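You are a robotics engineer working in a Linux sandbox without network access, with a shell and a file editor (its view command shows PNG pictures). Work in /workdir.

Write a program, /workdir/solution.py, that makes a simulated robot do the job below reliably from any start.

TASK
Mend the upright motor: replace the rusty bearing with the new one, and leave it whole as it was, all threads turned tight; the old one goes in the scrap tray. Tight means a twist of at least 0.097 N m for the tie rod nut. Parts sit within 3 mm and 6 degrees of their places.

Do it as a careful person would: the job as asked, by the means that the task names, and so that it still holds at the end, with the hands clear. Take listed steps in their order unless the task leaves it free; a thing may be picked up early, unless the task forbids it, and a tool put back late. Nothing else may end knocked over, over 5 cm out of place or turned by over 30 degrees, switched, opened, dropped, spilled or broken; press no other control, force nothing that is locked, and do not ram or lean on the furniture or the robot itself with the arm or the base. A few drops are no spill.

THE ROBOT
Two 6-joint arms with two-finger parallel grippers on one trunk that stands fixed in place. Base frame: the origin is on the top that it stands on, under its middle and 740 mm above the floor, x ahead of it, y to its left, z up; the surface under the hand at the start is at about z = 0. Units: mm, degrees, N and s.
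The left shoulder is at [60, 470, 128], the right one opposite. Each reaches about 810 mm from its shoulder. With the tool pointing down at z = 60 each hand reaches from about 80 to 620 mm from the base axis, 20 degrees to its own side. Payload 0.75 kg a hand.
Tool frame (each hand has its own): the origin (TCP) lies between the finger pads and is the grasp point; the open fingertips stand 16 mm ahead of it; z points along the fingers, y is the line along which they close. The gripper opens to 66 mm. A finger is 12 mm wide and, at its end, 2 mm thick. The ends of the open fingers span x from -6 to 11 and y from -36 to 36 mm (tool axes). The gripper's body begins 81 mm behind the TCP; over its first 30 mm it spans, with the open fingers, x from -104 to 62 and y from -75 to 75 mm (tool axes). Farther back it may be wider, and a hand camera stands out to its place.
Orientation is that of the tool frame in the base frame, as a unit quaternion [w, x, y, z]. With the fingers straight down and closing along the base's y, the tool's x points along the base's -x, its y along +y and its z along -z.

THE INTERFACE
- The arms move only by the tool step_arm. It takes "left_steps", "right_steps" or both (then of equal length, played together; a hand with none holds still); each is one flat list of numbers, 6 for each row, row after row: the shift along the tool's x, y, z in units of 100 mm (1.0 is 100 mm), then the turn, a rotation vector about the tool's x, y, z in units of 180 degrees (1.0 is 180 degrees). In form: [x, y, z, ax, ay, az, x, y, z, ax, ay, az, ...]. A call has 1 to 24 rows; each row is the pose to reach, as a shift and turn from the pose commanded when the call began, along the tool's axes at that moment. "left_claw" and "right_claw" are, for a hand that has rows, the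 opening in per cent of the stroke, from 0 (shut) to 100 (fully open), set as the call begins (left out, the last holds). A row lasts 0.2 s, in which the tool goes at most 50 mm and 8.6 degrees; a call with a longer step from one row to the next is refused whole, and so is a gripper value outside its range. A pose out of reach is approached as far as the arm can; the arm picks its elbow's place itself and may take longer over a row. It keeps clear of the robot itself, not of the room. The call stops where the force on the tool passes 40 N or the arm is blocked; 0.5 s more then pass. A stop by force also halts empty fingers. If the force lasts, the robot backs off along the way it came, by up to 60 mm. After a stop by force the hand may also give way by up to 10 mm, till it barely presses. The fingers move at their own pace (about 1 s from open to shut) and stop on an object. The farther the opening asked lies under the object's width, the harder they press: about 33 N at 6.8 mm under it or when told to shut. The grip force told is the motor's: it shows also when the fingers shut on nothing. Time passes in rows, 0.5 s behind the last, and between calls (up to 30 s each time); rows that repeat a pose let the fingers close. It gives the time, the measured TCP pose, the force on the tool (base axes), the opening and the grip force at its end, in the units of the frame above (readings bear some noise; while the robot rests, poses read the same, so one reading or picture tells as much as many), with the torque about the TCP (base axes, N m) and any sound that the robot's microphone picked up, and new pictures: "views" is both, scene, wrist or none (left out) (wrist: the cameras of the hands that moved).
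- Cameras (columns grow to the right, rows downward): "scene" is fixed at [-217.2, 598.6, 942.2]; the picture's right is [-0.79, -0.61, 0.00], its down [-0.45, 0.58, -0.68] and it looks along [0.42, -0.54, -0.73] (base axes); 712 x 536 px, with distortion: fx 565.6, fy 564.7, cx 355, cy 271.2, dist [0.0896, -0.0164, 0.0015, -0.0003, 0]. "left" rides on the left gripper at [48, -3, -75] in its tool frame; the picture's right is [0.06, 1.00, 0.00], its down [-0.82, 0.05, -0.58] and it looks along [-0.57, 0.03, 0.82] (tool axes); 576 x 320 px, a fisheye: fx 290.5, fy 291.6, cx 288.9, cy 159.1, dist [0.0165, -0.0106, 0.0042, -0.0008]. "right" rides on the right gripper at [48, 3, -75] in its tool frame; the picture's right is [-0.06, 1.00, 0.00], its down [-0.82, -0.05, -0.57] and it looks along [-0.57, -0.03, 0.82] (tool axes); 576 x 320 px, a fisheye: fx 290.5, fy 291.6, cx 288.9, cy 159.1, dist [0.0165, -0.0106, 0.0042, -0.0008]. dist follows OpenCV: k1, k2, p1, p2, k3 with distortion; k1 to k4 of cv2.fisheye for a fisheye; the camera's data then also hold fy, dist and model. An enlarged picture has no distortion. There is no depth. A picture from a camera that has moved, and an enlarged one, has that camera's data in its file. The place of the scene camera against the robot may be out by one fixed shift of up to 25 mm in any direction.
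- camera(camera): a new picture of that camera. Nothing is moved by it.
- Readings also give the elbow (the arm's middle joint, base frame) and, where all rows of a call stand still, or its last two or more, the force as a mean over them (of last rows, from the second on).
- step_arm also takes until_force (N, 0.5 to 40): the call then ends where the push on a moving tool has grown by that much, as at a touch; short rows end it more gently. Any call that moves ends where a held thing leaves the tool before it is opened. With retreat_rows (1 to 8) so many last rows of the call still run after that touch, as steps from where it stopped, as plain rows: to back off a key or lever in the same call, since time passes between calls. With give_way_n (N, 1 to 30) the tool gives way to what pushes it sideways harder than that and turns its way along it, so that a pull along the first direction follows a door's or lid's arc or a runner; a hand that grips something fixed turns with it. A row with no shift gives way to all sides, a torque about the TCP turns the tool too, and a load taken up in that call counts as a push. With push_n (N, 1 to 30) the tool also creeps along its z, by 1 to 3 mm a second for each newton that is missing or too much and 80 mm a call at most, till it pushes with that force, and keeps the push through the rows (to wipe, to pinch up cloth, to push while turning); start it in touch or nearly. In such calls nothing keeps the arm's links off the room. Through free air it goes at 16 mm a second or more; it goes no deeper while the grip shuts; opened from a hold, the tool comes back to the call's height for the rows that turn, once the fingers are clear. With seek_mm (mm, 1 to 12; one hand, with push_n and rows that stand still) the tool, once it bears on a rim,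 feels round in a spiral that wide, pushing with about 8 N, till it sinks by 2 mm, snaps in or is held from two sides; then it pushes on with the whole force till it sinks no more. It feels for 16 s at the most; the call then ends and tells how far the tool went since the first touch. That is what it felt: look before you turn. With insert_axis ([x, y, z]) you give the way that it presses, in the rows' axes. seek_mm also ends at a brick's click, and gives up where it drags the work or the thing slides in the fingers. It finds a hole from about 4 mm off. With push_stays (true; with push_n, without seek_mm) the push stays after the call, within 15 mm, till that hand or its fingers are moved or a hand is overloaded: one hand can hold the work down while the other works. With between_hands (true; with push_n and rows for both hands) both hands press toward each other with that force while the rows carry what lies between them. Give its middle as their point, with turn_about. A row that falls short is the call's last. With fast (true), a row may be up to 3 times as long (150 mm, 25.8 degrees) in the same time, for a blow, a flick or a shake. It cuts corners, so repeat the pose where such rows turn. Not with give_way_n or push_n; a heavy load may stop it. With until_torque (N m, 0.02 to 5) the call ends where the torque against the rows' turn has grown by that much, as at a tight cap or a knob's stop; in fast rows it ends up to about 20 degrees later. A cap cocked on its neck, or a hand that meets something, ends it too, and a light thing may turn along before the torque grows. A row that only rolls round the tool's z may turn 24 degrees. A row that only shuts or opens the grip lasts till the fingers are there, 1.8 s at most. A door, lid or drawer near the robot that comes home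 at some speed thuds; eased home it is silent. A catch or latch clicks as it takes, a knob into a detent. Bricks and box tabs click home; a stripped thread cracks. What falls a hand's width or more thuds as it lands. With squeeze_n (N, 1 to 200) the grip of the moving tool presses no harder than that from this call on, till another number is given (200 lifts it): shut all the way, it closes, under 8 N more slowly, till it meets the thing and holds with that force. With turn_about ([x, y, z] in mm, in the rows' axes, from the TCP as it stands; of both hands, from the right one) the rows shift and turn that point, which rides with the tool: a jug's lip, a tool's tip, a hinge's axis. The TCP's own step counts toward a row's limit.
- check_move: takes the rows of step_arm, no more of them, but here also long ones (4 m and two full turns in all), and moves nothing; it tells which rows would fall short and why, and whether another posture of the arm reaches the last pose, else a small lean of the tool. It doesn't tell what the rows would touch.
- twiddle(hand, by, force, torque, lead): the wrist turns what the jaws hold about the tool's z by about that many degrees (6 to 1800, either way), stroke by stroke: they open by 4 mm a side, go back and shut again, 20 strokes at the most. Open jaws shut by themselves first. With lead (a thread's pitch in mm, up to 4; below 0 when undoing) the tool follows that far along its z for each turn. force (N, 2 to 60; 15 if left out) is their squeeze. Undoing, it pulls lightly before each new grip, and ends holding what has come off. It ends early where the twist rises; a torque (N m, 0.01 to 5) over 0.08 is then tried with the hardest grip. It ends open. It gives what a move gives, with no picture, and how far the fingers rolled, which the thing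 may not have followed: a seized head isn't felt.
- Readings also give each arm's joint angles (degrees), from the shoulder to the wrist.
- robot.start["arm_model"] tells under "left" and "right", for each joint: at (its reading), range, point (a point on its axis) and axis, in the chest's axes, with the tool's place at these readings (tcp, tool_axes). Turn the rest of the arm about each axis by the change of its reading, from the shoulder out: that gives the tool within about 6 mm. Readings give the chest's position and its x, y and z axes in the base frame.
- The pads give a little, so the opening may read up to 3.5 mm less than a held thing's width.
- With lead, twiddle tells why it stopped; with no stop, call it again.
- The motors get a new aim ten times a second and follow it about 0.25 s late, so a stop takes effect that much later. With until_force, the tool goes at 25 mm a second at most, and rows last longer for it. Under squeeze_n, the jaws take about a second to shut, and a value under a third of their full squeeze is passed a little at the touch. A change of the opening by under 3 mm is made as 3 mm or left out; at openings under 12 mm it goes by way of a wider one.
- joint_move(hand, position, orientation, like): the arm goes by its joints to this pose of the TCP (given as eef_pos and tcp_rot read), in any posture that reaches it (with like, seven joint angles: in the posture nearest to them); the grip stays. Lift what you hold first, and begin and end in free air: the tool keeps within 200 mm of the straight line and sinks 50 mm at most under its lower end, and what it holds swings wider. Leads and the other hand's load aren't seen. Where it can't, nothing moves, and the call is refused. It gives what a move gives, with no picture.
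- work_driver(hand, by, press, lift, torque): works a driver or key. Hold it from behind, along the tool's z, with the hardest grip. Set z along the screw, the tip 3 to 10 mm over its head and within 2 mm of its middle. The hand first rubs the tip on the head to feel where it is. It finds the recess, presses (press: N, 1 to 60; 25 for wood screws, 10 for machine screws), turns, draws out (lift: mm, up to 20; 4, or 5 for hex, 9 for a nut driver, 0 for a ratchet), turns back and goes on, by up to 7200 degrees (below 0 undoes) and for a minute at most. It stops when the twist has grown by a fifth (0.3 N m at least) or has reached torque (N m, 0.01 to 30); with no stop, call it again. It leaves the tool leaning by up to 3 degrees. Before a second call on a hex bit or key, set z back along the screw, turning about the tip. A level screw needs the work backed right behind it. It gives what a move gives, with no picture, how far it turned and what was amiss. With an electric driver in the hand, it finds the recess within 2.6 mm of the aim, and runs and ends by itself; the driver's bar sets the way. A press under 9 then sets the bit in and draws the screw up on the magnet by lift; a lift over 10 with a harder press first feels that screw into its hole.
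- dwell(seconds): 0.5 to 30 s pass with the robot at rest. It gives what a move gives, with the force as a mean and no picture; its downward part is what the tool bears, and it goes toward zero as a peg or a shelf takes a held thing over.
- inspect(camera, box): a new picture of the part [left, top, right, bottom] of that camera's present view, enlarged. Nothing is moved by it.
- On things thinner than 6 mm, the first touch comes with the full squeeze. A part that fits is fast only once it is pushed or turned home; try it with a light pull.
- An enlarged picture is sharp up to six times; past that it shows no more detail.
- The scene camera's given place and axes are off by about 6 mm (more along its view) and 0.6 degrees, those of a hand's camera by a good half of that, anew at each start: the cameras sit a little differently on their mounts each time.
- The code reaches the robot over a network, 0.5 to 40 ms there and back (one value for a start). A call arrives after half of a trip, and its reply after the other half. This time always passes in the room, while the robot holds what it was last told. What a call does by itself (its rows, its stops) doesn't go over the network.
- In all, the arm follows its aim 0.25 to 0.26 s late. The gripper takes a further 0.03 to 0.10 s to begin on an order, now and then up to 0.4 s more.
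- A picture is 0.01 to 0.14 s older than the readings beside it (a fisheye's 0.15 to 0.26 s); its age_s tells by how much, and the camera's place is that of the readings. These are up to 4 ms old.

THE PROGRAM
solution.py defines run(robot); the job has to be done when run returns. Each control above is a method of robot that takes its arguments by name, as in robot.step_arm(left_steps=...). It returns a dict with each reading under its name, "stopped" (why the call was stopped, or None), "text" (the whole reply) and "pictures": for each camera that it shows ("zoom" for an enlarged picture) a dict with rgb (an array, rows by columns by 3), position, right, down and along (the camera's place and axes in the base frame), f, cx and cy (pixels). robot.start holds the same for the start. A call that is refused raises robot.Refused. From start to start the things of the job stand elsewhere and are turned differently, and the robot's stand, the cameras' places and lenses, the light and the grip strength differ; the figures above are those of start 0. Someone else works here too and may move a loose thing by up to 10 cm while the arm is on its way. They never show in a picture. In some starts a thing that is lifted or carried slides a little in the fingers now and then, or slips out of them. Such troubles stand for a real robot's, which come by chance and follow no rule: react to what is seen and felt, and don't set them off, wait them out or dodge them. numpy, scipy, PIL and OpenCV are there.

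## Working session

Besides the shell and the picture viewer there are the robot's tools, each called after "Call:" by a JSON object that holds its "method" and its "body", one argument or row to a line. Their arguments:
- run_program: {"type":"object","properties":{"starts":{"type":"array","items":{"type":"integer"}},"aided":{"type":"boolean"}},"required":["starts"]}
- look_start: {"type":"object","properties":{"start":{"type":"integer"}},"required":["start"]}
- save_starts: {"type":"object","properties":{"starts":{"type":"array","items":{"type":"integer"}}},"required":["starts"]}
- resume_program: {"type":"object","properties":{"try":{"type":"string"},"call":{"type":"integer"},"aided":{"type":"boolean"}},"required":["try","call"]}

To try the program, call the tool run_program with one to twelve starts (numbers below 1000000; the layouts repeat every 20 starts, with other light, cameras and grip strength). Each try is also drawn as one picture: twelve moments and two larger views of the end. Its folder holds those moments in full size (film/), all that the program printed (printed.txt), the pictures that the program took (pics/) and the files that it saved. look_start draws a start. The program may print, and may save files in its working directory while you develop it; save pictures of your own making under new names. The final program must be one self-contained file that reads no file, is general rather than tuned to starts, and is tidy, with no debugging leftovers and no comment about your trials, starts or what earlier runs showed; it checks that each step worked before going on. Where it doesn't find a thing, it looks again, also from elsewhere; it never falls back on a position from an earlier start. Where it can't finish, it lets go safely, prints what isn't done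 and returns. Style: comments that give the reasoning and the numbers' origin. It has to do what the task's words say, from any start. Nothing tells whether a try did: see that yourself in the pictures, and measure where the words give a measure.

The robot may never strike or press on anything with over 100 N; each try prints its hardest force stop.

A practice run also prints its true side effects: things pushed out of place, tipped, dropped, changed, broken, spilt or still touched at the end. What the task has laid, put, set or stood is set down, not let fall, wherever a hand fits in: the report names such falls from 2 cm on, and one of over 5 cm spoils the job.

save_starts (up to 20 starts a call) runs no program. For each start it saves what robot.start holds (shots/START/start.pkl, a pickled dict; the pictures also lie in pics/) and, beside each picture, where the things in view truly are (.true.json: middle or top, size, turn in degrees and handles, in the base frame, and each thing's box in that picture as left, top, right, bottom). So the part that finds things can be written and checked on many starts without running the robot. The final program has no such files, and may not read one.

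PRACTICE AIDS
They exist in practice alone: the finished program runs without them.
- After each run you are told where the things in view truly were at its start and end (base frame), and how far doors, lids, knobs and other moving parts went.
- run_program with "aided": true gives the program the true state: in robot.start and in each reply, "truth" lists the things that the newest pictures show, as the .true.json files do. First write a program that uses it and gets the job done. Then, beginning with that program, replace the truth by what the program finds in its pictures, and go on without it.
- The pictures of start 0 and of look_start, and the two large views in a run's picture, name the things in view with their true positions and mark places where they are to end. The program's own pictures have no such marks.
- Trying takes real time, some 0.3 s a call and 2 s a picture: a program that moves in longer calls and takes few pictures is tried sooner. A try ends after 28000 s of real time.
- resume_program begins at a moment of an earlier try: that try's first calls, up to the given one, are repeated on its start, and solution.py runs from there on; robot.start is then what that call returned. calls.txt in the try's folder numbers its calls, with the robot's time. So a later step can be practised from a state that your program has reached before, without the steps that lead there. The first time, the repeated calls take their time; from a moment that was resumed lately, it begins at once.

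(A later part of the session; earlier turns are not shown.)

```bash
cd /workdir; cat runs/009_start0/log.txt | head -120; ls runs/009_start0
```

```text
mount [ 45.77   0.81 -70.87] 0.7284470901515225 [ 0.05 -0.36 -0.19  2.82 -3.9  -3.91]
fix far 0.49 631 [-1.17  1.51 -0.04 -0.58  0.93  1.  ] [-0.41 -0.12  0.12  1.08 -0.12  0.64  0.14  1.89 -0.12]
goal [200.   168.   185.64] [ 0.83  0.53 -0.37  0.   -0.21 -0.08]
  settle True 8 [-0.43 -0.14 -0.24 -0.19  0.23  0.09] sag [-0.03 -0.07  0.13 -0.09 -0.14 -0.03]
fix near 0.53 586 [ 0.36 -0.25 -0.09 -0.06  0.12 -0.01] [-0.46 -0.11  0.08  1.15 -0.1   0.58  0.26  1.82 -0.3 ]
  settle True 5 [-0.1  -0.28 -0.36 -0.15 -0.06 -0.06] sag [-0.03 -0.07  0.13 -0.22 -0.03  0.18]
fix near 0.53 595 [-0.08 -0.06 -0.14  0.1  -0.03  0.01] [-0.47 -0.1   0.07  1.15 -0.08  0.57  0.27  1.74 -0.37]
  down [ 0.17  0.27  1.17 -0.17 -0.11 -0.1 ]
fix down 0.53 576 [-0.02 -0.03  1.09 -0.14 -0.05 -0.07] [-0.47 -0.13  0.07  1.16 -0.07  0.56  0.32  1.67 -0.37]
goal [200.    32.   178.49] [-0.09  0.9  -1.65 -0.15  0.17  0.41]
  settle True 13 [-0.08 -0.39  0.14  0.   -0.03  0.06] sag [ 0.14  0.39 -0.15 -0.4   0.    0.04]
fix near 0.55 377 [-0.24 -0.24 -1.07  0.39 -0.15  0.09] [-0.41 -0.06  0.02  1.1  -0.05  0.62  0.32  1.92 -0.26]
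  settle True 9 [-0.26 -0.08  0.29 -0.14  0.05 -0.03] sag [-0.01  0.47 -0.11 -0.27 -0.04 -0.02]
fix near 0.54 370 [-0.28  0.23  0.18 -0.02  0.09 -0.  ] [-0.35 -0.06  0.02  1.07 -0.    0.69  0.64  1.86 -0.29]
  down [-0.09 -0.51 -0.78 -0.14  0.08 -0.05]
fix down 0.54 358 [ 0.13 -0.15  0.44 -0.09 -0.03 -0.04] [-0.32 -0.12  0.06  1.04  0.05  0.72  0.87  1.5  -0.34]
goal [200.   168.   187.76] [-0.83 -0.92  0.89  0.23  0.11  0.07]
  settle True 10 [ 0.17  0.22 -0.31  0.17  0.01  0.43] sag [ 0.01 -0.02  0.24 -0.21 -0.14  0.28]
fix near 0.50 525 [ 0.06  0.02 -0.52 -0.04  0.07  0.15] [-0.32 -0.13  0.08  1.04  0.01  0.74  0.86  1.55 -0.36]
  settle True 1 [ 0.12  0.31  0.2   0.21 -0.06  0.27] sag [ 0.01 -0.02  0.24 -0.21 -0.14  0.28]
fix near 0.51 529 [-0.02  0.07  0.08 -0.01 -0.01 -0.03] [-0.32 -0.13  0.09  1.03 -0.01  0.75  0.81  1.6  -0.35]
  down [ 0.01  0.52 -0.07  0.13  0.02  0.34]
fix down 0.52 540 [ 0.03  0.05  1.08 -0.09 -0.01 -0.02] [-0.33 -0.1   0.06  1.03 -0.04  0.74  0.64  1.81 -0.23]
goal [200.    32.   185.28] [-0.71  1.46  0.66 -0.27  0.13  0.21]
  settle False 17 [-0.23 -0.17 -0.25 -0.11  0.09  0.05] sag [ 0.11  0.48 -0.2  -0.31  0.14  0.05]
fix near 0.54 558 [-0.3  -0.1  -0.94  0.31  0.09 -0.  ] [-0.29 -0.11  0.07  1.02 -0.01  0.79  0.92  1.77 -0.2 ]
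  settle False 16 [-1.34  0.81  0.19  0.19  0.1  -0.04] sag [ 0.02  0.37 -0.27 -0.28  0.05  0.07]
fix near 0.53 553 [-0.49  1.13 -0.04  0.25  0.17  0.03] [-0.24 -0.09  0.02  1.03  0.06  0.85  1.2   1.89 -0.35]
  down [ 0.35  0.02 -0.96 -0.03  0.09 -0.1 ]
fix down 0.53 544 [ 1.32 -0.61  0.07 -0.24 -0.2  -0.04] [-0.28 -0.09  0.01  1.01  0.12  0.81  1.01  1.69 -0.4 ]
goal [200.   168.   184.52] [ 0.42 -0.66  0.57  0.14 -0.32 -0.08]
  settle True 15 [-0.03 -0.31 -0.59 -0.07  0.21  0.08] sag [-0.03 -0.09  0.31 -0.04 -0.11  0.05]
fix near 0.51 525 [ 0.32  1.01 -0.48  0.25  0.25 -0.02] [-0.25 -0.12  0.05  1.01  0.1   0.83  1.2   1.62 -0.4 ]
  settle False 15 [-0.71  0.3  -0.42 -0.01  0.03 -0.15] sag [-0.02 -0.05  0.31 -0.18 -0.28  0.1 ]
fix near 0.51 524 [-0.34 -0.52  0.2  -0.19 -0.11 -0.04] [-0.26 -0.13  0.05  1.01  0.08  0.82  1.12  1.64 -0.45]
  down [ 0.52 -0.14 -0.22  0.12  0.05 -0.14]
fix down 0.50 515 [ 0.2  -0.03  1.61  0.04  0.05 -0.01] [-0.27 -0.09  0.01  1.01  0.07  0.81  0.96  1.81 -0.4 ]
goal [200.    32.   187.79] [ 0.34  1.68  2.34 -0.3   0.21  0.35]
  settle True 11 [ 0.16  0.   -0.47  0.1  -0.07 -0.  ] sag [ 0.17  0.47 -0.04 -0.34  0.21  0.16]
fix near 0.55 390 [-0.06 -0.12 -1.75  0.24  0.04 -0.  ] [-0.28 -0.07 -0.    1.    0.09  0.8   0.87  1.78 -0.35]
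  settle False 16 [ 0.51  0.95 -0.32  0.2  -0.05  0.  ] sag [ 0.17  0.56 -0.05 -0.28  0.05  0.16]
fix near 0.55 393 [ 0.12  0.21  0.08 -0.01  0.09  0.01] [-0.3  -0.06 -0.02  0.99  0.12  0.79  0.79  1.73 -0.36]
  down [-0.98  0.43 -1.08  0.15  0.21 -0.03]
fix down 0.54 366 [-0.03 -0.04  0.54 -0.01 -0.03 -0.02] [-0.3  -0.07 -0.01  0.98  0.14  0.78  0.83  1.6  -0.39]
goal [200.   168.   188.29] [ 0.35 -0.18  0.94  0.29  0.3  -0.09]
  settle True 11 [-0.24 -0.18 -0.27 -0.05 -0.03 -0.5 ] sag [ 0.14  0.04  0.08 -0.19 -0.28  0.05]
fix near 0.52 549 [ 0.25 -0.04 -0.33 -0.04  0.25 -0.05] [-0.29 -0.07 -0.02  0.99  0.13  0.78  0.88  1.67 -0.43]
  settle True 4 [ 0.01  0.26 -0.23 -0.03 -0.03 -0.04] sag [ 0.12  0.04  0.08 -0.16 -0.11  0.14]
fix near 0.54 568 [-0.15 -0.19 -0.28 -0.03  0.05  0.08] [-0.29 -0.08 -0.02  1.01  0.13  0.78  0.93  1.67 -0.51]
  down [-0.39 -0.3   0.57 -0.22  0.07 -0.14]
fix down 0.54 566 [ 0.17 -0.15  1.45 -0.31 -0.11 -0.05] [-0.3  -0.06 -0.06  1.02  0.13  0.77  0.83  1.85 -0.53]
goal [200.    32.   186.76] [ 0.06  0.73  3.23 -0.12  0.25  0.33]
  settle False 15 [-1.17 -0.72 -1.08 -0.2   0.11 -0.02] sag [ 0.26  0.41  0.28 -0.36  0.09  0.24]
fix near 0.53 391 [-0.61 -0.52 -1.5  -0.1   0.35  0.02] [-0.28 -0.04 -0.07  1.02  0.14  0.79  0.93  1.9  -0.5 ]
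  settle True 13 [-0.22  0.09 -0.17 -0.16 -0.02 -0.15] sag [ 0.17  0.39  0.23 -0.3   0.11  0.21]
fix near 0.53 394 [ 0.37  0.02  0.24  0.01 -0.18 -0.07] [-0.27 -0.03 -0.08  1.    0.16  0.79  0.95  1.87 -0.49]
  down [-0.6   1.94 -1.11  0.38  0.31  0.11]
fix down 0.55 398 [ 0.29 -0.34  2.14 -0.06  0.06  0.2 ] [-0.26 -0.05 -0.03  0.99  0.16  0.81  1.09  1.68 -0.31]
goal [200.   168.   188.36] [-0.59 -0.92  0.44  0.37 -0.05  0.2 ]
  settle True 11 [ 0.03 -0.01 -0.15  0.04 -0.06 -0.04] sag [ 0.21 -0.07  0.25 -0.15 -0.2   0.08]
fix near 0.52 624 [ 0.44 -0.17 -2.2  -0.1   0.2  -0.08] [-0.26 -0.04 -0.05  0.98  0.17  0.81  1.06  1.69 -0.33]
  settle False 15 [-0.43 -0.78 -0.33 -0.36  0.06 -0.04] sag [ 0.12  0.02  0.14 -0.3  -0.16  0.4 ]
fix near 0.53 638 [ 0.03 -0.01  0.03 -0.04 -0.09 -0.01] [-0.26 -0.03 -0.06  0.98  0.17  0.81  1.02  1.74 -0.32]
  down [ 0.31  0.08  0.31  0.09 -0.25 -0.05]
fix down 0.52 619 [-0.08 -0.14  1.98  0.01 -0.07 -0.04] [-0.26 -0.02 -0.09  0.97  0.18  0.81  0.95  1.78 -0.35]
goal [200.   32.  181.6] [-1.24  2.2   2.63 -0.1  -0.   -0.01]
  settle True 9 [-0.02  0.21 -0.18  0.05 -0.06 -0.11] sag [ 0.2   0.42 -0.26 -0.42 -0.02  0.15]
fix near 0.56 473 [-0.21  0.04 -1.88  0.01  0.14  0.04] [-0.25 -0.02 -0.1   0.98  0.2   0.82  1.01  1.82 -0.42]
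  settle False 16 [ 0.9  -1.88  0.1  -0.49 -0.42 -0.03] sag [ 0.2   0.48 -0.16 -0.3   0.23  0.21]
fix near 0.56 468 [ 0.06 -0.48 -0.03  0.03  0.02 -0.01] [-0.26 -0.02 -0.09  0.98  0.19  0.82  1.    1.79 -0.35]
  down [-0.99  1.09 -1.06  0.17 -0.03  0.06]
fix down 0.55 458 [-0.18  0.44  0.96  0.12 -0.09  0.05] [-0.25 -0.02 -0.09  0.97  0.21  0.83  1.06  1.76 -0.38]
cal.jpg
calls.txt
far.jpg
film
film.png
log.txt
near0.jpg
near1.jpg
pics
printed.txt
solution.py
```

```bash
cd /workdir; wc -l src/* dev/*; cat src/10_geometry.py src/20_shapes.py
```

```text
       94 src/10_geometry.py
      152 src/20_shapes.py
      157 src/30_vision.py
      214 src/40_arm.py
        0 dev/__pycache__
       26 dev/ba.py
        2 dev/ba0.pkl
       66 dev/base.py
        3 dev/build.sh
       43 dev/d1.pkl
       28 dev/fing.py
       48 dev/fing2.py
       33 dev/fit.py
       24 dev/harness.py
       15 dev/ident.py
       13 dev/mos.py
       20 dev/plot.py
    52950 dev/res8.pkl
       23 dev/t1.py
       14 dev/tri.py
       61 dev/trk.py
      108 dev/vis.py
    54094 total
import cv2
import numpy as np
from scipy.optimize import least_squares
from scipy.spatial.transform import Rotation

X, Y, UP = np.eye(3)


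class Trouble(Exception):
    """A step did not work and could not be put right."""


# ---------------------------------------------------------------- geometry

def turn(vector):
    """Rotation matrix of a rotation vector in degrees."""
    return Rotation.from_rotvec(vector, degrees=True).as_matrix()


def angles(matrix):
    """Rotation vector, in degrees, of a rotation matrix."""
    return Rotation.from_matrix(matrix).as_rotvec(degrees=True)


def norm(v):
    return np.linalg.norm(v, axis=-1)


def unit(v):
    return v / norm(v)[..., None]


def radial(degrees):
    a = np.radians(degrees)
    return np.stack([np.cos(a), np.sin(a), 0 * a], -1)


def heading(v):
    return np.degrees(np.arctan2(v[1], v[0]))


def wrap(a, period=360):
    return (a + period / 2) % period - period / 2


def flat(p, z=0.0):
    return np.array([p[0], p[1], z], float)


def downward(yaw, lean=0.0):
    """Tool axes with the fingers down and the hand camera looking towards `yaw`.

    A positive lean swings the fingertips towards `yaw`, the wrist away from it.
    """
    return turn(yaw * UP) @ np.diag([-1.0, 1.0, -1.0]) @ turn(-lean * Y)


class Pose:
    """A rigid frame: place p and axes R (as columns)."""

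    def __init__(self, p=(0, 0, 0), R=np.eye(3)):
        self.p, self.R = np.array(p, float), np.array(R, float)

    def __matmul__(self, other):
        return Pose(self.at(other.p), self.R @ other.R)

    def at(self, points):
        return np.asarray(points, float) @ self.R.T + self.p

    def local(self, points):
        return (np.asarray(points, float) - self.p) @ self.R

    def inverse(self):
        return Pose(-self.p @ self.R, self.R.T)

    def moved(self, shift):
        return Pose(self.p + shift, self.R)

    def nudged(self, x, pivot):
        """Turned by x[:3] about the pivot, then shifted by x[3:]."""
        Q = turn(x[:3])
        return Pose(pivot + Q @ (self.p - pivot) + x[3:], Q @ self.R)

    def gap(self, other):
        """Shift and turn that lead from this pose to the other."""
        return np.r_[other.p - self.p, angles(other.R @ self.R.T)]

    @property
    def yaw(self):
        return heading(self.R[:, 0])

    @property
    def tilt(self):
        return np.degrees(np.arccos(min(1.0, abs(self.R[2, 2]))))


# ---------------------------------------------------------------- shapes

class Shape:
    """Points on the edges of a body, and the solids that can hide them.

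    Each edge row holds a point, its tangent and the normals of the two faces that meet there.
    """

    def __init__(self, *parts):
        self.rows, self.sides, self.cylinders, self.boxes = (
            sum((getattr(part, name) for part in parts), [])
            for name in ("rows", "sides", "cylinders", "boxes"))

    def add(self, *fields):
        self.rows.append(np.stack(np.broadcast_arrays(*fields), 1).astype(float))

    def line(self, a, b, face1, face2, n):
        a, b = np.array(a, float), np.array(b, float)
        self.add(a + (b - a) * ((np.arange(n) + 0.5) / n)[:, None], unit(b - a), face1, face2)

    def lathe(self, profile, n, at=(0, 0), arc=(0, 360)):
        """Circles at the corners of an (r, z) profile that runs up outside, then inward."""
        profile = np.array(profile, float)
        run = unit(np.diff(profile, axis=0))
        e = radial(arc[0] + (np.arange(n) + 0.5) * (arc[1] - arc[0]) / n)
        for i in range(1, len(profile) - 1):
            faces = [dz * e - dr * UP for dr, dz in run[i - 1:i + 1]]
            self.add(flat(at, profile[i, 1]) + profile[i, 0] * e, np.cross(UP, e), *faces)

    def seen_from(self, eye):
        """Points and tangents of the edges that an eye at this place can see."""
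        rows = list(self.rows)
        for x, y, r, z0, z1, n in self.sides:  # outlines of round sides depend on the eye
            d = eye[:2] - (x, y)
            half = np.degrees(np.arccos(min(1, r / norm(d))))
            for e in radial(heading(d) + np.array([-half, half])):
                P = flat((x, y)) + r * e + np.linspace(z0, z1, n)[:, None] * UP
                rows.append(np.stack(np.broadcast_arrays(P, UP, eye - P, eye - P), 1))
        rows = np.concatenate(rows)
        to_eye = unit(eye - rows[:, 0])
        rows = rows[np.einsum("nfk,nk->nf", rows[:, 2:], to_eye).max(1) > 0.05]
        rows = rows[~self.hides(rows[:, 0], eye)]
        return rows[:, 0], rows[:, 1]

    def hides(self, P, eye):
        """Whether the way from each point to the eye cuts through over 0.8 mm of a solid."""
        D = unit(eye - P)
        hidden = np.zeros(len(P), bool)

        def slab(o, d, low, high):
            d = np.where(np.abs(d) < 1e-9, 1e-9, d)
            return np.sort([(low - o) / d, (high - o) / d], axis=0)

        for x, y, r, z0, z1 in self.cylinders:
            o = P[:, :2] - (x, y)
            a, b = (D[:, :2] ** 2).sum(1) + 1e-9, (o * D[:, :2]).sum(1)
            h = np.sqrt(np.maximum(b * b - a * ((o * o).sum(1) - r * r), 0))
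            t0, t1 = slab(P[:, 2], D[:, 2], z0, z1)
            hidden |= np.minimum(t1, (h - b) / a) > np.maximum(t0, (-h - b) / a).clip(0) + 0.8
        for yaw, low, high in self.boxes:
            Q = turn(yaw * UP)
            t0, t1 = slab(P @ Q, D @ Q, np.array(low), np.array(high))
            hidden |= t1.min(1) > t0.max(1).clip(0) + 0.8
        return hidden


# The parts' dimensions (mm) are measured from enlarged pictures. The motor's frame has its
# origin on the bench under the shaft, the tie rods on its y axis and the terminal box at -x.
RODS = (68.0, -68.0)
ROD_TOP = 150.0
SHIELD_SEAT, LUG_TOP, HUB_TOP = 125.0, 136.0, 153.0
HUB_RADIUS = 23.5
NUT_HEIGHT, NUT_FLATS = 11.0, 13.0
BEARING_HEIGHT, BEARING_RADIUS = 11.0, 17.5
TIP = 16.0  # the fingertips stand this far ahead of the TCP


def housing_shape():
    s = Shape()
    for e in radial(np.arange(0, 360, 90.0)):
        t = np.cross(UP, e)
        for half, z, *faces in ((82.7, 9.6, UP, e + UP), (84, 8.3, e, e + UP), (84, 0, e, e)):
            s.line(half * e - 80 * t + z * UP, half * e + 80 * t + z * UP, *faces, 30)
        for half, z in ((73.1, 15.0), (52.1, 54.2)):  # bolts of the plate and of the flange
            at = ((e + t) * half)[:2]
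            s.lathe([(4.8, z - 1), (4.8, z), (0, z)], 14, at)
            s.lathe([(6.6, z - 6), (6.6, z - 4.8), (0, z - 4.8)], 14, at)
            s.cylinders.append((*at, 4.8, z - 6, z - 0.5))
    s.lathe([(83, 40.1), (84, 40.1), (84, 47.2), (82.5, 48.7), (0, 48.7)], 140)
    s.cylinders += [(0, 0, 83.5, 40, 47.2), (0, 0, 55.7, 48, 124.7)]
    for yaw in range(5, 360, 10):  # cooling fins, left out at the rods and at the box
        if abs(yaw % 180 - 90) < 10 or abs(yaw - 180) < 20:
            continue
        e = radial(float(yaw))
        t = np.cross(UP, e)
        s.boxes.append((yaw, (50, -1.2, 58), (63.1, 1.2, 118.8)))
        for side in (-1.2 * t, 1.2 * t):
            corner = 63.1 * e + side + 118.8 * UP
            s.line(63.1 * e + side + 58 * UP, corner, e, unit(side), 7)
            s.line(57 * e + side + 121.6 * UP, corner, UP + e / 2, unit(side), 3)
    s.boxes.append((0, (-89, -25, 60), (-40, 25, 109)))
    for y in RODS:
        s.sides.append((0, y, 4, 54, 110, 10))
        s.lathe([(4, 147), (2.67, ROD_TOP), (0, ROD_TOP)], 12, (0, y))
        s.cylinders.append((0, y, 3.8, 50, 147))
        s.boxes.append((0, (-8.5, y - 9, 115), (8.5, y + 9, 124.7)))
    return s


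def shield_shape():
    """The end shield, at the height at which it sits on the motor."""
    s = Shape()
    s.lathe([(56, 125), (56, 133.8), (54, 135.9), (0, 135.9)], 140)
    s.lathe([(HUB_RADIUS, 140), (HUB_RADIUS, 150.8), (21.5, HUB_TOP), (0, HUB_TOP)], 60)
    s.cylinders += [(0, 0, 55.7, 125, 133.8), (0, 0, 53.7, 125, 135.6),
                    (0, 0, 23.2, 125, 150.8), (0, 0, 21.2, 125, 152.7)]
    s.sides += [(0, 0, HUB_RADIUS, 141, 149, 4), (0, 0, 56, 126, 133, 3)]
    for e in radial(np.arange(0, 360, 60.0)):
        for side in (-1.3 * np.cross(UP, e), 1.3 * np.cross(UP, e)):
            s.line(24 * e + side + 139.6 * UP, 49.7 * e + side + 136.4 * UP, UP, unit(side), 10)
    for y in RODS:
        out = np.sign(y) * 90
        s.lathe([(9.9, 125), (9.9, 135.5), (0, 135.5)], 24, (0, y), (out - 110, out + 110))
        s.cylinders.append((0, y, 9.5, 125, 135))
        s.boxes.append((out, (54, -7, 125), (68, 7, 135.5)))
    return s


def nut_shape(at=(0, 0), foot=0.0):
    s = Shape()
    top = foot + NUT_HEIGHT - 0.1
    s.lathe([(7, top - 1), (6.35, top), (4.95, top), (4.95, top - 5)], 24, at)
    s.cylinders.append((*at, 6.5, foot, top - 1))
    return s


def finger_shape(width):
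    """Outline of the two fingertips as the hand camera sees it, in the tool's frame."""
    s = Shape()
    for side in (-1, 1):
        def corner(x, y, z):
            return x, side * (width / 2 - 0.09 + y), z
        far, near, outer = corner(-1.58, 0, TIP), corner(8.45, 0, TIP), corner(8.45, 1.59, TIP)
        for a, b, n in ((far, near, 14), (near, outer, 2), (far, corner(-13.09, 3.22, -16), 24),
                        (outer, corner(14.62, 16.27, -16), 24)):
            s.line(a, b, -UP, -UP, n)
    return s


HOUSING, SHIELD = housing_shape(), shield_shape()wc: dev/__pycache__: Is a directory
```

```bash
cd /workdir; cat src/30_vision.py src/40_arm.py
```

```text
# ---------------------------------------------------------------- vision

class View:
    """A picture with its camera's pose and lens."""

    def __init__(self, picture):
        self.rgb = picture["rgb"]
        axes = np.array([picture["right"], picture["down"], picture["along"]]).T
        self.camera = Pose(picture["position"], Rotation.from_matrix(axes).as_matrix())
        self.f = np.array([picture["f"], picture.get("fy", picture["f"])])
        self.middle = np.array([picture["cx"], picture["cy"]])
        self.model, self.dist = picture.get("model"), picture.get("dist")
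        self.image = cv2.GaussianBlur(self.rgb.astype(np.float32), (0, 0), 0.7)
        self.size = np.array(self.rgb.shape[1::-1])
        self.free = np.ones(self.rgb.shape[:2], np.uint8)  # 0 where the hand covers the picture
        self._edge_maps = None

    def pixels(self, P):
        """Pixels of points given in the camera's frame."""
        xy = P[..., :2] / np.maximum(P[..., 2:], 1.0)
        r2, k = (xy ** 2).sum(-1, keepdims=True) + 1e-12, self.dist
        if self.model == "fisheye":
            t = np.arctan(np.sqrt(r2))
            xy = xy / np.sqrt(r2) * t * np.polyval([*k[::-1], 1], t * t)
        elif self.model == "radial":
            xy = (xy * np.polyval([k[4], k[1], k[0], 1], r2) + r2 * [k[3], k[2]]
                  + 2 * xy * (xy * [k[3], k[2]]).sum(-1, keepdims=True))
        return xy * self.f + self.middle

    def project(self, P):
        return self.pixels(self.camera.local(P))

    def shows(self, uv):
        """Whether these pixels lie in the picture and are not covered by the hand."""
        i = np.clip(uv.round().astype(int), 0, self.size - 1)
        return ((uv > 3) & (uv < self.size - 4)).all(-1) & (self.free[i[..., 1], i[..., 0]] > 0)

    def cover(self, P, margin=3):
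        """Marks the convex outline of these points (camera frame) as covered."""
        outline = cv2.convexHull(self.pixels(P).round().astype(np.int32))
        cv2.fillConvexPoly(self.free, outline, 0)
        cv2.polylines(self.free, [outline], True, 0, 2 * margin + 1)

    def colours(self, uv):
        uv = uv.astype(np.float32)
        return cv2.remap(self.image, uv[..., 0], uv[..., 1], cv2.INTER_LINEAR,
                         borderMode=cv2.BORDER_REPLICATE)

    def edges_across(self, uv, along, reach):
        """Steps in colour on short lines across the expected edges: offsets and strengths."""
        across = np.c_[-along[:, 1], along[:, 0]]
        steps = np.arange(-reach - 2, reach + 2.1, 0.5)
        line = uv[:, None] + steps[None, :, None] * across[:, None]
        a, b, c = (self.colours(line + d * along[:, None]) for d in (-1.5, 0, 1.5))
        mean = (a + b + c) / 3
        slope = norm(mean[:, 2:] - mean[:, :-2])
        left, g, right = slope[:, :-2], slope[:, 1:-1], slope[:, 2:]
        # A true edge peaks, stands above the grain and runs the expected way.
        peak = (g > left) & (g >= right) & (g > 3) & (g > norm(a - c)[:, 2:-2] / 2)
        offset = steps[2:-2] + 0.25 * (left - right) / np.minimum(left - 2 * g + right, -1e-6)
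        return across, np.where(peak, offset, 0), np.where(peak, g / (g + 12), 0)

    def edge_maps(self):
        """Edge strength in 12 directions, less its local mean so that clutter gains nothing."""
        if self._edge_maps is None:
            gx, gy = (cv2.Sobel(self.image, cv2.CV_32F, *k, scale=0.25) for k in ((1, 0), (0, 1)))
            total = np.sqrt((gx ** 2 + gy ** 2).sum(2)) + 1e-3
            self._edge_maps = []
            for c, s, _ in radial(np.arange(12) * 15.0).astype(np.float32):
                g = norm(gx * c + gy * s)
                e = g / (g + 20) * (g / total) ** 8
                self._edge_maps.append(cv2.GaussianBlur(e, (0, 0), 1.3)
                                       - cv2.GaussianBlur(e, (0, 0), 6))
        return np.array(self._edge_maps)


class Match:
    """Fits a shape's edges to a picture, by moving the shape from a guessed pose.

    `spread` holds the doubt in the guess: degrees about x, y, z at `pivot`, then mm along them.
    """

    def __init__(self, view, shape, pose, pivot, spread, hidden=None):
        self.view, self.shape, self.pose, self.hidden = view, shape, pose, hidden
        self.pivot, self.spread = np.array(pivot, float), np.maximum(spread, 1e-4)
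        self.moved = np.zeros(6)
        self.score = self.support = 0.0

    def linearise(self):
        """Pixels and directions of the visible edge points, and how they shift with the pose."""
        view = self.view
        P, T = self.shape.seen_from(self.pose.local(view.camera.p))
        P, T = self.pose.at(P), T @ self.pose.R.T
        keep = view.shows(view.project(P))
        if self.hidden:
            keep &= ~self.hidden(P, view.camera.p)
        P, T = P[keep], T[keep]
        uv = view.project(P)
        pushes = [np.cross(np.radians(e), P - self.pivot) for e in np.eye(3)] + list(np.eye(3))
        J = np.stack([view.project(P + 0.01 * d) - uv for d in pushes], -1) * 100
        return P, uv, unit(view.project(P + 0.1 * T) - uv), J

    def move(self, x):
        self.pose = self.pose.nudged(x, self.pivot)
        self.pivot = self.pivot + x[3:]
        self.moved += x

    def search(self, reach=60):
        """Coarse search: patches of the shape are scored for every shift, then poses are drawn."""
        P, uv, along, J = self.linearise()
        if len(P) < 24:
            return self
        maps = np.pad(self.view.edge_maps(), ((0, 0), (reach, reach), (reach, reach)))
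        bins = np.round(np.degrees(np.arctan2(along[:, 0], -along[:, 1])) / 15).astype(int) % 12
        count, size = min(24, len(P) // 6), 2 * reach + 1
        cv2.setRNGSeed(0)
        patch = cv2.kmeans(P.astype(np.float32), count, None, (3, 10, 0.1), 1,
                           cv2.KMEANS_PP_CENTERS)[1].ravel()
        scores = np.zeros((count, size, size), np.float32)
        for (x, y), b, k in zip(uv.round().astype(int), bins, patch):
            scores[k] += maps[b, y:y + size, x:x + size]
        J = np.array([J[patch == k].mean(0) for k in range(count)])
        stiffness = np.einsum("kij,kil->jl", J, J) / count
        rng = np.random.default_rng(0)
        draws = rng.normal(size=(40000, 6)) * self.spread
        for slack, keep, step in ((7, 400, 0.5), (5, 200, 0.3), (3, 100, 0.16), (1, 1, 0)):
            grown = np.array([cv2.dilate(s, np.ones((slack, slack))) for s in scores])
            at = np.clip(np.tensordot(draws, J, (1, 2)).round().astype(int) + reach, 0, size - 1)
            total = grown[np.arange(count), at[..., 1], at[..., 0]].sum(1)
            best = draws[np.argsort(-total)[:keep]]
            if step:  # the next draws wander mostly where the picture changes least
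                doubt = stiffness / (0.4 * slack) ** 2 + np.diag((self.spread * step) ** -2.0)
                noise = rng.normal(size=(20000, 6)) @ np.linalg.cholesky(np.linalg.inv(doubt)).T
                draws = np.vstack([best, np.repeat(best, 20000 // keep, 0) + noise])
        self.move(best[0])
        return self

    def refine(self, widths=(2, 1.5, 1, 0.8, 0.7)):
        """Robust least squares on the nearest edges, trusting ever nearer ones (px)."""
        for width in widths:
            P, uv, along, J = self.linearise()
            if len(P) < 12:
                self.score = self.support = 0.0
                break
            across, offsets, strengths = self.view.edges_across(uv, along, 2 * width + 1.5)
            J, x, prior = (J * across[:, :, None]).sum(1), np.zeros(6), self.spread ** -2.0
            for _ in range(4):
                weights = strengths * np.exp(-0.5 * ((offsets - (J @ x)[:, None]) / width) ** 2)
                r, w = offsets[np.arange(len(P)), weights.argmax(1)], weights.max(1)
                self.weight = J.T @ (J * w[:, None]) + np.diag(prior)
                x = np.linalg.solve(self.weight, J.T @ (w * r) - prior * self.moved)
            self.move(x)
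            self.score, self.support = w.mean(), w.sum()
            self.uv, self.w = uv, w
        return self


# ---------------------------------------------------------------- the arms

class Arm:
    """One arm: its kinematics, the errors of its readings, and moves that allow for friction."""

    JOINTS = [0, 1, 3, 4, 5, 6]  # the third of the seven readings is a fixed dummy
    # A joint sticks until its aim is this far off (degrees; measured by slow sweeps).
    STICK = np.array([0.3, 0.55, 0.5, 0.13, 0.13, 0.3])

    def __init__(self, robot, side):
        self.robot, self.side = robot, side
        start = robot.start
        model = start["arm_model"][side]
        chest = Pose(start["chest position"], np.array(start["chest axes"]).T)
        self.zero = np.array(model["at"])[self.JOINTS]
        self.limits = np.array(model["range"])[self.JOINTS]
        self.points = chest.at(np.array(model["point"])[self.JOINTS])
        self.axes = unit(np.array(model["axis"])[self.JOINTS] @ chest.R.T)
        tool_axes = Rotation.from_matrix(np.array(model["tool_axes"]).T).as_matrix()
        self.home = chest @ Pose(model["tcp"], tool_axes)
        self.base = flat(self.points[0])
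        self.read(start)
        self.aim = self.q.copy()  # the joint angles last commanded
        self.sag = np.zeros(6)  # where the joints would rest without friction, less their aim
        self.mount = self.reading.inverse() @ View(start["pictures"][side]).camera
        self.errors = np.zeros(9)  # offsets of the six joints, and of the arm's foot
        self.sightings = []  # (joint angles, true tool pose, weight)
        self.trim = Pose()  # what the newest sighting adds to that model, in the tool's frame

    # -- kinematics

    def forward(self, q):
        """Tool pose at these joint angles, and its change (mm, degrees) per degree of each."""
        link, axes, points = Pose(), [], []
        for axis, point, Q in zip(self.axes, self.points,
                                  turn(self.axes * (q - self.zero)[:, None])):
            axes.append(link.R @ axis)
            points.append(link.at(point))
            link = link @ Pose(point - Q @ point, Q)
        tool, axes = link @ self.home, np.array(axes)
        return tool, np.vstack([np.radians(np.cross(axes, tool.p - points)).T, axes.T])

    def inverse(self, pose, q):
        """Joint angles near q for a pose, or None if the arm is too short."""
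        q = np.array(q, float)
        for _ in range(40):
            tool, J = self.forward(q)
            gap = tool.gap(pose)
            if np.abs(gap).max() < 2e-3:
                return q
            step = np.linalg.solve(J.T @ J + 1e-3 * np.eye(6), J.T @ gap)
            q += step * min(1, 25 / np.abs(step).max())
        return None

    def modelled(self, q, errors):
        return self.forward(q + errors[:6])[0].moved(errors[6:])

    @property
    def tool(self):
        """Where the tool truly is, as far as is known."""
        return self.modelled(self.q, self.errors) @ self.trim

    def joints_for(self, pose, near=None):
        """Readings at which the tool truly has this pose, or None if it can't get there."""
        pose = (pose @ self.trim.inverse()).moved(-self.errors[6:])
        if near is None:  # elbow up, wrist bent down, rolled as the pose needs
            swing = heading(pose.p - 200 * pose.R[:, 2] - self.base)
            way = self.axes[0, 2]
            near = [way * swing, 10, 75, 0, 90, way * wrap(swing - heading(-pose.R[:, 0]))]
        q = self.inverse(pose, near)
        if q is None:
            return None
        q -= self.errors[:6]
        margin = np.array([3, 3, 6, 3, 2.5, 3])
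        return q if ((q > self.limits[:, 0] + margin) & (q < self.limits[:, 1] - margin)).all() else None

    def sighted(self, tool, weight=1.0):
        """Takes in a true tool pose, as seen just now, and refits the errors of the readings."""
        self.sightings = self.sightings[-23:] + [(self.q, tool, weight)]
        doubt = np.array([1, 0.7, 0.7, 2.5, 2.5, 3, 4, 4, 1.5])

        def misfit(errors):
            gaps = [self.modelled(q, errors).gap(seen) * [1, 1, 1, 3, 3, 3] * w
                    for q, seen, w in self.sightings]
            return np.r_[np.ravel(gaps) / 0.6, errors / doubt]

        self.errors = least_squares(misfit, self.errors, loss="soft_l1", max_nfev=8).x
        self.trim = self.modelled(self.q, self.errors).inverse() @ tool

    # -- readings and raw moves

    def read(self, reply):
        side = self.side
        w, x, y, z = reply[side + "_tcp_rot"]
        self.reading = Pose(reply[side + "_eef_pos"], Rotation.from_quat([x, y, z, w]).as_matrix())
        rounded = np.array(reply[side + "_joint angles"])[self.JOINTS]
        exact = self.inverse(self.reading, rounded)  # the pose is read finer than the joints
        self.q = rounded if exact is None else exact
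        self.width, self.grip = reply[side + "_width"], reply[side + "_grasp_force"]
        self.force = np.array(reply.get(side + "_mean force", reply[side + "_wrist_force"]))
        self.reply = reply
        return reply

    def play(self, aims, claw=None, **options):
        """Sends joint aims as rows. Returns why the robot stopped, if it did."""
        for i in range(0, len(aims), 24):
            start, rows = self.forward(self.aim)[0], []
            for q in aims[i:i + 24]:
                step = start.inverse() @ self.forward(q)[0]
                rows += [*step.p / 100, *angles(step.R) / 180]
            if claw is not None:
                options[self.side + "_claw"] = float(np.clip(claw / 0.66, 0, 100))
            options[self.side + "_steps"] = [float(v) for v in rows]
            stopped = self.read(self.robot.step_arm(**options))["stopped"]
            self.aim = np.array(aims[i:i + 24][-1])
            if stopped:
                self.aim, self.sag = self.q.copy(), np.zeros(6)
                return stopped
        return None

    def ramp(self, start, end, mm=35.0):
        """Aims that lead evenly from one set of angles to another, within a row's limits."""
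        J = self.forward((start + end) / 2)[1] @ (end - start)
        n = int(max(norm(J[:3]) / mm, norm(J[3:]) / 7, np.abs(end - start).max() / 7)) + 1
        return list(np.linspace(start, end, n + 1)[1:])

    def drive(self, q, moving=True, path=(), mm=35.0, rest=0, **options):
        """Takes the joints to q, aiming each past it by as much as it sticks."""
        before = path[-1] if len(path) else self.q
        way = np.sign(q - before) * moving * (np.abs(q - before) > 0.01)
        goal = np.where(way != 0, q, before) - self.sag + way * self.STICK
        aims = [self.aim]
        for aim in [via - self.sag for via in path] + [goal]:
            aims += self.ramp(aims[-1], aim, mm)
        stopped = self.play(aims[1:] + [goal] * rest, **options)
        if not stopped:  # how far a driven joint missed tells how it sags
            self.sag += np.where(way != 0, 0.5 * np.clip(self.q - q, -1, 1), 0)
        return stopped

    def relax(self, rest=1, **options):
        """Aims each joint at where it is, so that it neither creeps nor pushes."""
        return self.play([self.q - self.sag] * rest, **options)

    def line(self, goal, **options):
        """Moves the tool on a straight line."""
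        start, q, path = self.tool, self.q, []
        gap = start.gap(goal)
        n = int(max(norm(gap[:3]) / 30, norm(gap[3:]) / 20)) + 1
        for k in np.arange(1, n + 1) / n:
            q = self.joints_for(Pose(start.p + k * gap[:3], turn(k * gap[3:]) @ start.R), q)
            if q is None:
                raise Trouble(f"the {self.side} arm can't reach {goal.p.round()}")
            path.append(q)
        return self.drive(path[-1], path=path[:-1], **options)

    def settle(self, goal, mm=0.35, height=0.8, degrees=0.5, point=(0, 0, TIP), tries=14):
        """Brings a point of the tool to where the goal pose has it, in spite of friction.

        The wrist sticks least and has the shortest lever, so it does the fine work: of all
        sets of joints, the cheapest one that can close the gap is moved.
        """
        scale = 1 / np.array([mm, mm, height, degrees, degrees, degrees])
        lever = Pose(point)
        sets = [np.array([k >> j & 1 for j in range(6)], bool) for k in range(1, 64)]
        for _ in range(tries):
            tool = self.tool
            gap = (tool @ lever).gap(goal @ lever) * scale
            if max(norm(gap[:2]), abs(gap[2]), norm(gap[3:5]), abs(gap[5])) < 1:
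                self.relax()
                gap = (self.tool @ lever).gap(goal @ lever) * scale
                if max(norm(gap[:2]), abs(gap[2]), norm(gap[3:5]), abs(gap[5])) < 1.3:
                    return True
            J = self.forward(self.q + self.errors[:6])[1]
            J[:3] += np.radians(np.cross(J[3:].T, tool.R @ lever.p)).T
            J = J * scale[:, None]
            scatter = norm(J.T) * self.STICK * 0.2  # a moved joint lands about this far off
            best = None
            for moving in sets:
                step = np.zeros(6)
                step[moving] = np.linalg.lstsq(J[:, moving], gap, rcond=None)[0]
                cost = norm(gap - J @ step) ** 2 + 0.15 * (scatter[moving] ** 2).sum()
                if best is None or cost < best[0]:
                    best = cost, step, moving
            if self.drive(self.q + best[1], best[2], mm=8):
                return False
        self.relax()
        return False

    # -- the hand camera

    def look(self, box=None):
        """A picture from the hand, placed where the hand truly is, with the fingers masked."""
        if box is None:
            reply = self.robot.camera(camera=self.side)
        else:
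            reply = self.robot.inspect(camera=self.side, box=[int(v) for v in box])
        view = View(reply["pictures"][self.side if box is None else "zoom"])
        view.camera = self.tool @ self.mount
        for side in (-1, 1):
            finger = np.array([(-1.6, 0, TIP), (8.5, 0, TIP), (8.5, 1.6, TIP), (-23, 6, -45),
                               (20, 29, -45), (20, 75, -30), (-23, 75, -45)])
            view.cover(self.mount.local((finger + self.width / 2 * Y) * [1, side, 1]))
        return view

    def calibrate(self):
        """Finds how the camera sits on the hand, from the outline of the fingertips."""
        view = self.look((150, 30, 410, 290))
        view.camera, view.free[:] = self.mount, 1
        match = Match(view, finger_shape(self.width), Pose(), self.mount.p, [0.35] * 3 + [3.5] * 3)
        if match.search(70).refine((4, 2, 1.5, 1, 0.8, 0.7)).score > 0.5:
            self.mount = match.pose.inverse() @ self.mount
        return match
```

```bash
cd /workdir; cat dev/harness.py dev/t1.py dev/build.sh dev/fit.py
```

```text
# ======== development harness
import pickle, sys, os, time
np.set_printoptions(precision=2, suppress=True, linewidth=200)
LOG = None
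def log(*a):
    global LOG
    if LOG is None: LOG = open('log.txt', 'a')
    print(*a, file=LOG, flush=True)
class Rec:
    def __init__(s, robot, n=0): s.r = robot; s.start = robot.start; s.Refused = robot.Refused; s.n = n; s.last = robot.start
    def __getattr__(s, name):
        def f(**kw):
            s.n += 1; r = getattr(s.r, name)(**kw); s.last = r
            if r.get('stopped') or name not in ('step_arm', 'camera', 'inspect', 'dwell') or any(k in kw for k in ('push_n', 'give_way_n')) or 'sound' in r.get('text', '') :
                log('   CALL', s.n, name, {k: v for k, v in kw.items() if 'steps' not in k}, '->', r.get('stopped'), '|', ' / '.join(l for l in r['text'].split('\n') if not l.startswith(('left_', 'right_', 'chest', 'left joints', 'right joints'))))
            return r
        return f
def draw(m, name, k=1.5):
    v = m.view; im = cv2.resize(v.rgb, None, fx=k, fy=k, interpolation=cv2.INTER_CUBIC)
    for p, w in zip(getattr(m, 'uv', []), getattr(m, 'w', [])): cv2.circle(im, tuple(int(x) for x in ((p + .5) * k - .5) * 16), 14, (0, 255, 0) if w > .1 else (255, 0, 0), -1, 16, 4)
    cs, _ = cv2.findContours(1 - v.free, cv2.RETR_EXTERNAL, cv2.CHAIN_APPROX_SIMPLE); cv2.polylines(im, [(c * k).astype(np.int32) for c in cs], True, (255, 255, 0), 1)
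    cv2.imwrite(name + '.jpg', im[..., ::-1])
def run(robot):
    robot=Rec(robot)
    M=flat([t for t in robot.start['truth'] if t['name']=='ribbed end shield'][0]['centre'])
    side='left' if M[1]>=0 else 'right'; sg=1 if side=='left' else -1
    a=Arm(robot,side); b=Arm(robot,'right' if sg>0 else 'left')
    b.line(Pose((280,-420*sg,260),downward(0)))
    motor=Pose(M); S=Shape(HOUSING,SHIELD,*[nut_shape((0,y),136) for y in RODS])
    def fix(spread,tag):
        v=a.look(); m=Match(v,S,motor,v.camera.p,spread).search().refine(); t0=a.tool
        a.sighted(motor@m.pose.inverse()@t0); log('fix',tag,'%.2f %.0f'%(m.score,m.support),t0.gap(a.tool),a.errors); return m
    a.line(Pose(M+[0,68*sg,250],downward(-90*sg)),rest=2)
    m=a.calibrate(); log('mount',a.mount.p,m.score,m.moved); draw(m,'cal')
    draw(fix([2.5]*3+[6]*3,'far'),'far')
    rng=np.random.default_rng(0)
    for i in range(10):
        g=Pose(M+[0,68*sg*(1,-1)[i%2],rng.uniform(178,190)],downward(rng.uniform(-120,-60)*sg if i%2==0 else rng.uniform(20,80)*sg))
        a.line(Pose(flat(g.p,200),downward(-30*sg))); a.line(g); log('goal',g.p,(a.tool).gap(g))
        for k in range(2):
            n=robot.n; ok=a.settle(g); log('  settle',ok,robot.n-n,(a.tool@Pose(TIP*UP)).gap(g@Pose(TIP*UP)),'sag',a.sag)
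            m=fix([.7]*3+[2]*3,'near')
        if i<2: draw(m,f'near{i}')
        g=g.moved(-8*UP); a.line(g,mm=3); log('  down',(a.tool@Pose(TIP*UP)).gap(g@Pose(TIP*UP))); fix([.7]*3+[2]*3,'down')
        a.line(Pose(flat(g.p,200),g.R))
#!/bin/bash
# usage: build.sh [extra files]: concatenates the sources into solution.py
cd /workdir; cat $(ls src/[0-9]*.py) "$@" > solution.py; python3 -m py_compile solution.py
from vis import *
from mos import mos
def fit(views,build,d,free,sched,verbose=True):
    d=dict(d)
    for reach,sig in sched:
        n=len(free); H=np.zeros((n+6*len(views),)*2); b=np.zeros(len(H)); Sd=[build({**d,k:d[k]+.01}) for k in free]; S=build(d); stats={}; out=[]
        for i,v in enumerate(views):
            A,tags=S.pts(v.c); u=v.project(A[:,0]); ok=S.visible(A,v.c)&finger_mask(v,u); A,tags,u=A[ok],tags[ok],u[ok]
            t=unit(v.project(A[:,0]+.1*A[:,1])-u); nn,off,g=v.edges(u,t,reach)
            w=g/(g+12)*(g>2.5)*np.exp(-.5*(off/sig)**2); j=w.argmax(1); r=off[np.arange(len(u)),j]; w=w.max(1); r=np.where(w>0,r,0)
            J=np.zeros((len(u),len(H)))
            for k in range(n): J[:,k]=((v.project(Sd[k].pts(v.c)[0][ok,0])-u)*nn).sum(1)/.01
            for k in range(6):
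                x=np.eye(6)[k]*.01; J[:,n+6*i+k]=((v.pix((A[:,0]-v.c-x[3:])@(rv(x[:3])@v.R))-u)*nn).sum(1)/.01
            H+=J.T@(J*w[:,None]); b+=J.T@(w*r); out.append((u,(w>.1)&(np.abs(r)<1)))
            for tg,ww,rr_ in zip(tags,w,r): stats.setdefault(tg,[]).append((ww,rr_))
        x=np.linalg.solve(H+np.eye(len(H))*.3,b)
        for k,key in enumerate(free): d[key]+=x[k]
        for i,v in enumerate(views): v.R=rv(x[n+6*i:n+6*i+3])@v.R; v.c=v.c+x[n+6*i+3:n+6*i+6]
    if verbose:
        print({k:round(float(d[k]),2) for k in free})
        print(' '.join(f'{k}:{len(s)}/{np.mean(np.array(s)[:,0]):.2f}' for k,s in stats.items()))
    return d,out
if __name__=='__main__':
    log=pickle.load(open('/workdir/runs/006_start0/log.pkl','rb')); Z=[l for l in log if l['tag']=='zoom']; X=pickle.load(open('ba0.pkl','rb'))
    V=[]
    for l,x in zip(Z,X):
        v=View(l['pic']); v.R=rv(x[:3])@v.R; v.c=v.c+x[3:]-[200,100,0]; V.append(v)
    build=lambda d: nuts(d,shield(d,housing(d)))
    free=[k for k in D0 if k not in('hz','R')]
    d,out=fit(V,build,D0,free,[(6,3)]*4+[(4,1.5)]*5+[(3,1)]*6)
    pickle.dump(d,open('d1.pkl','wb'))
    mos([overlay(v,*o,k=1.7) for v,o in zip(V,out)],2)
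```

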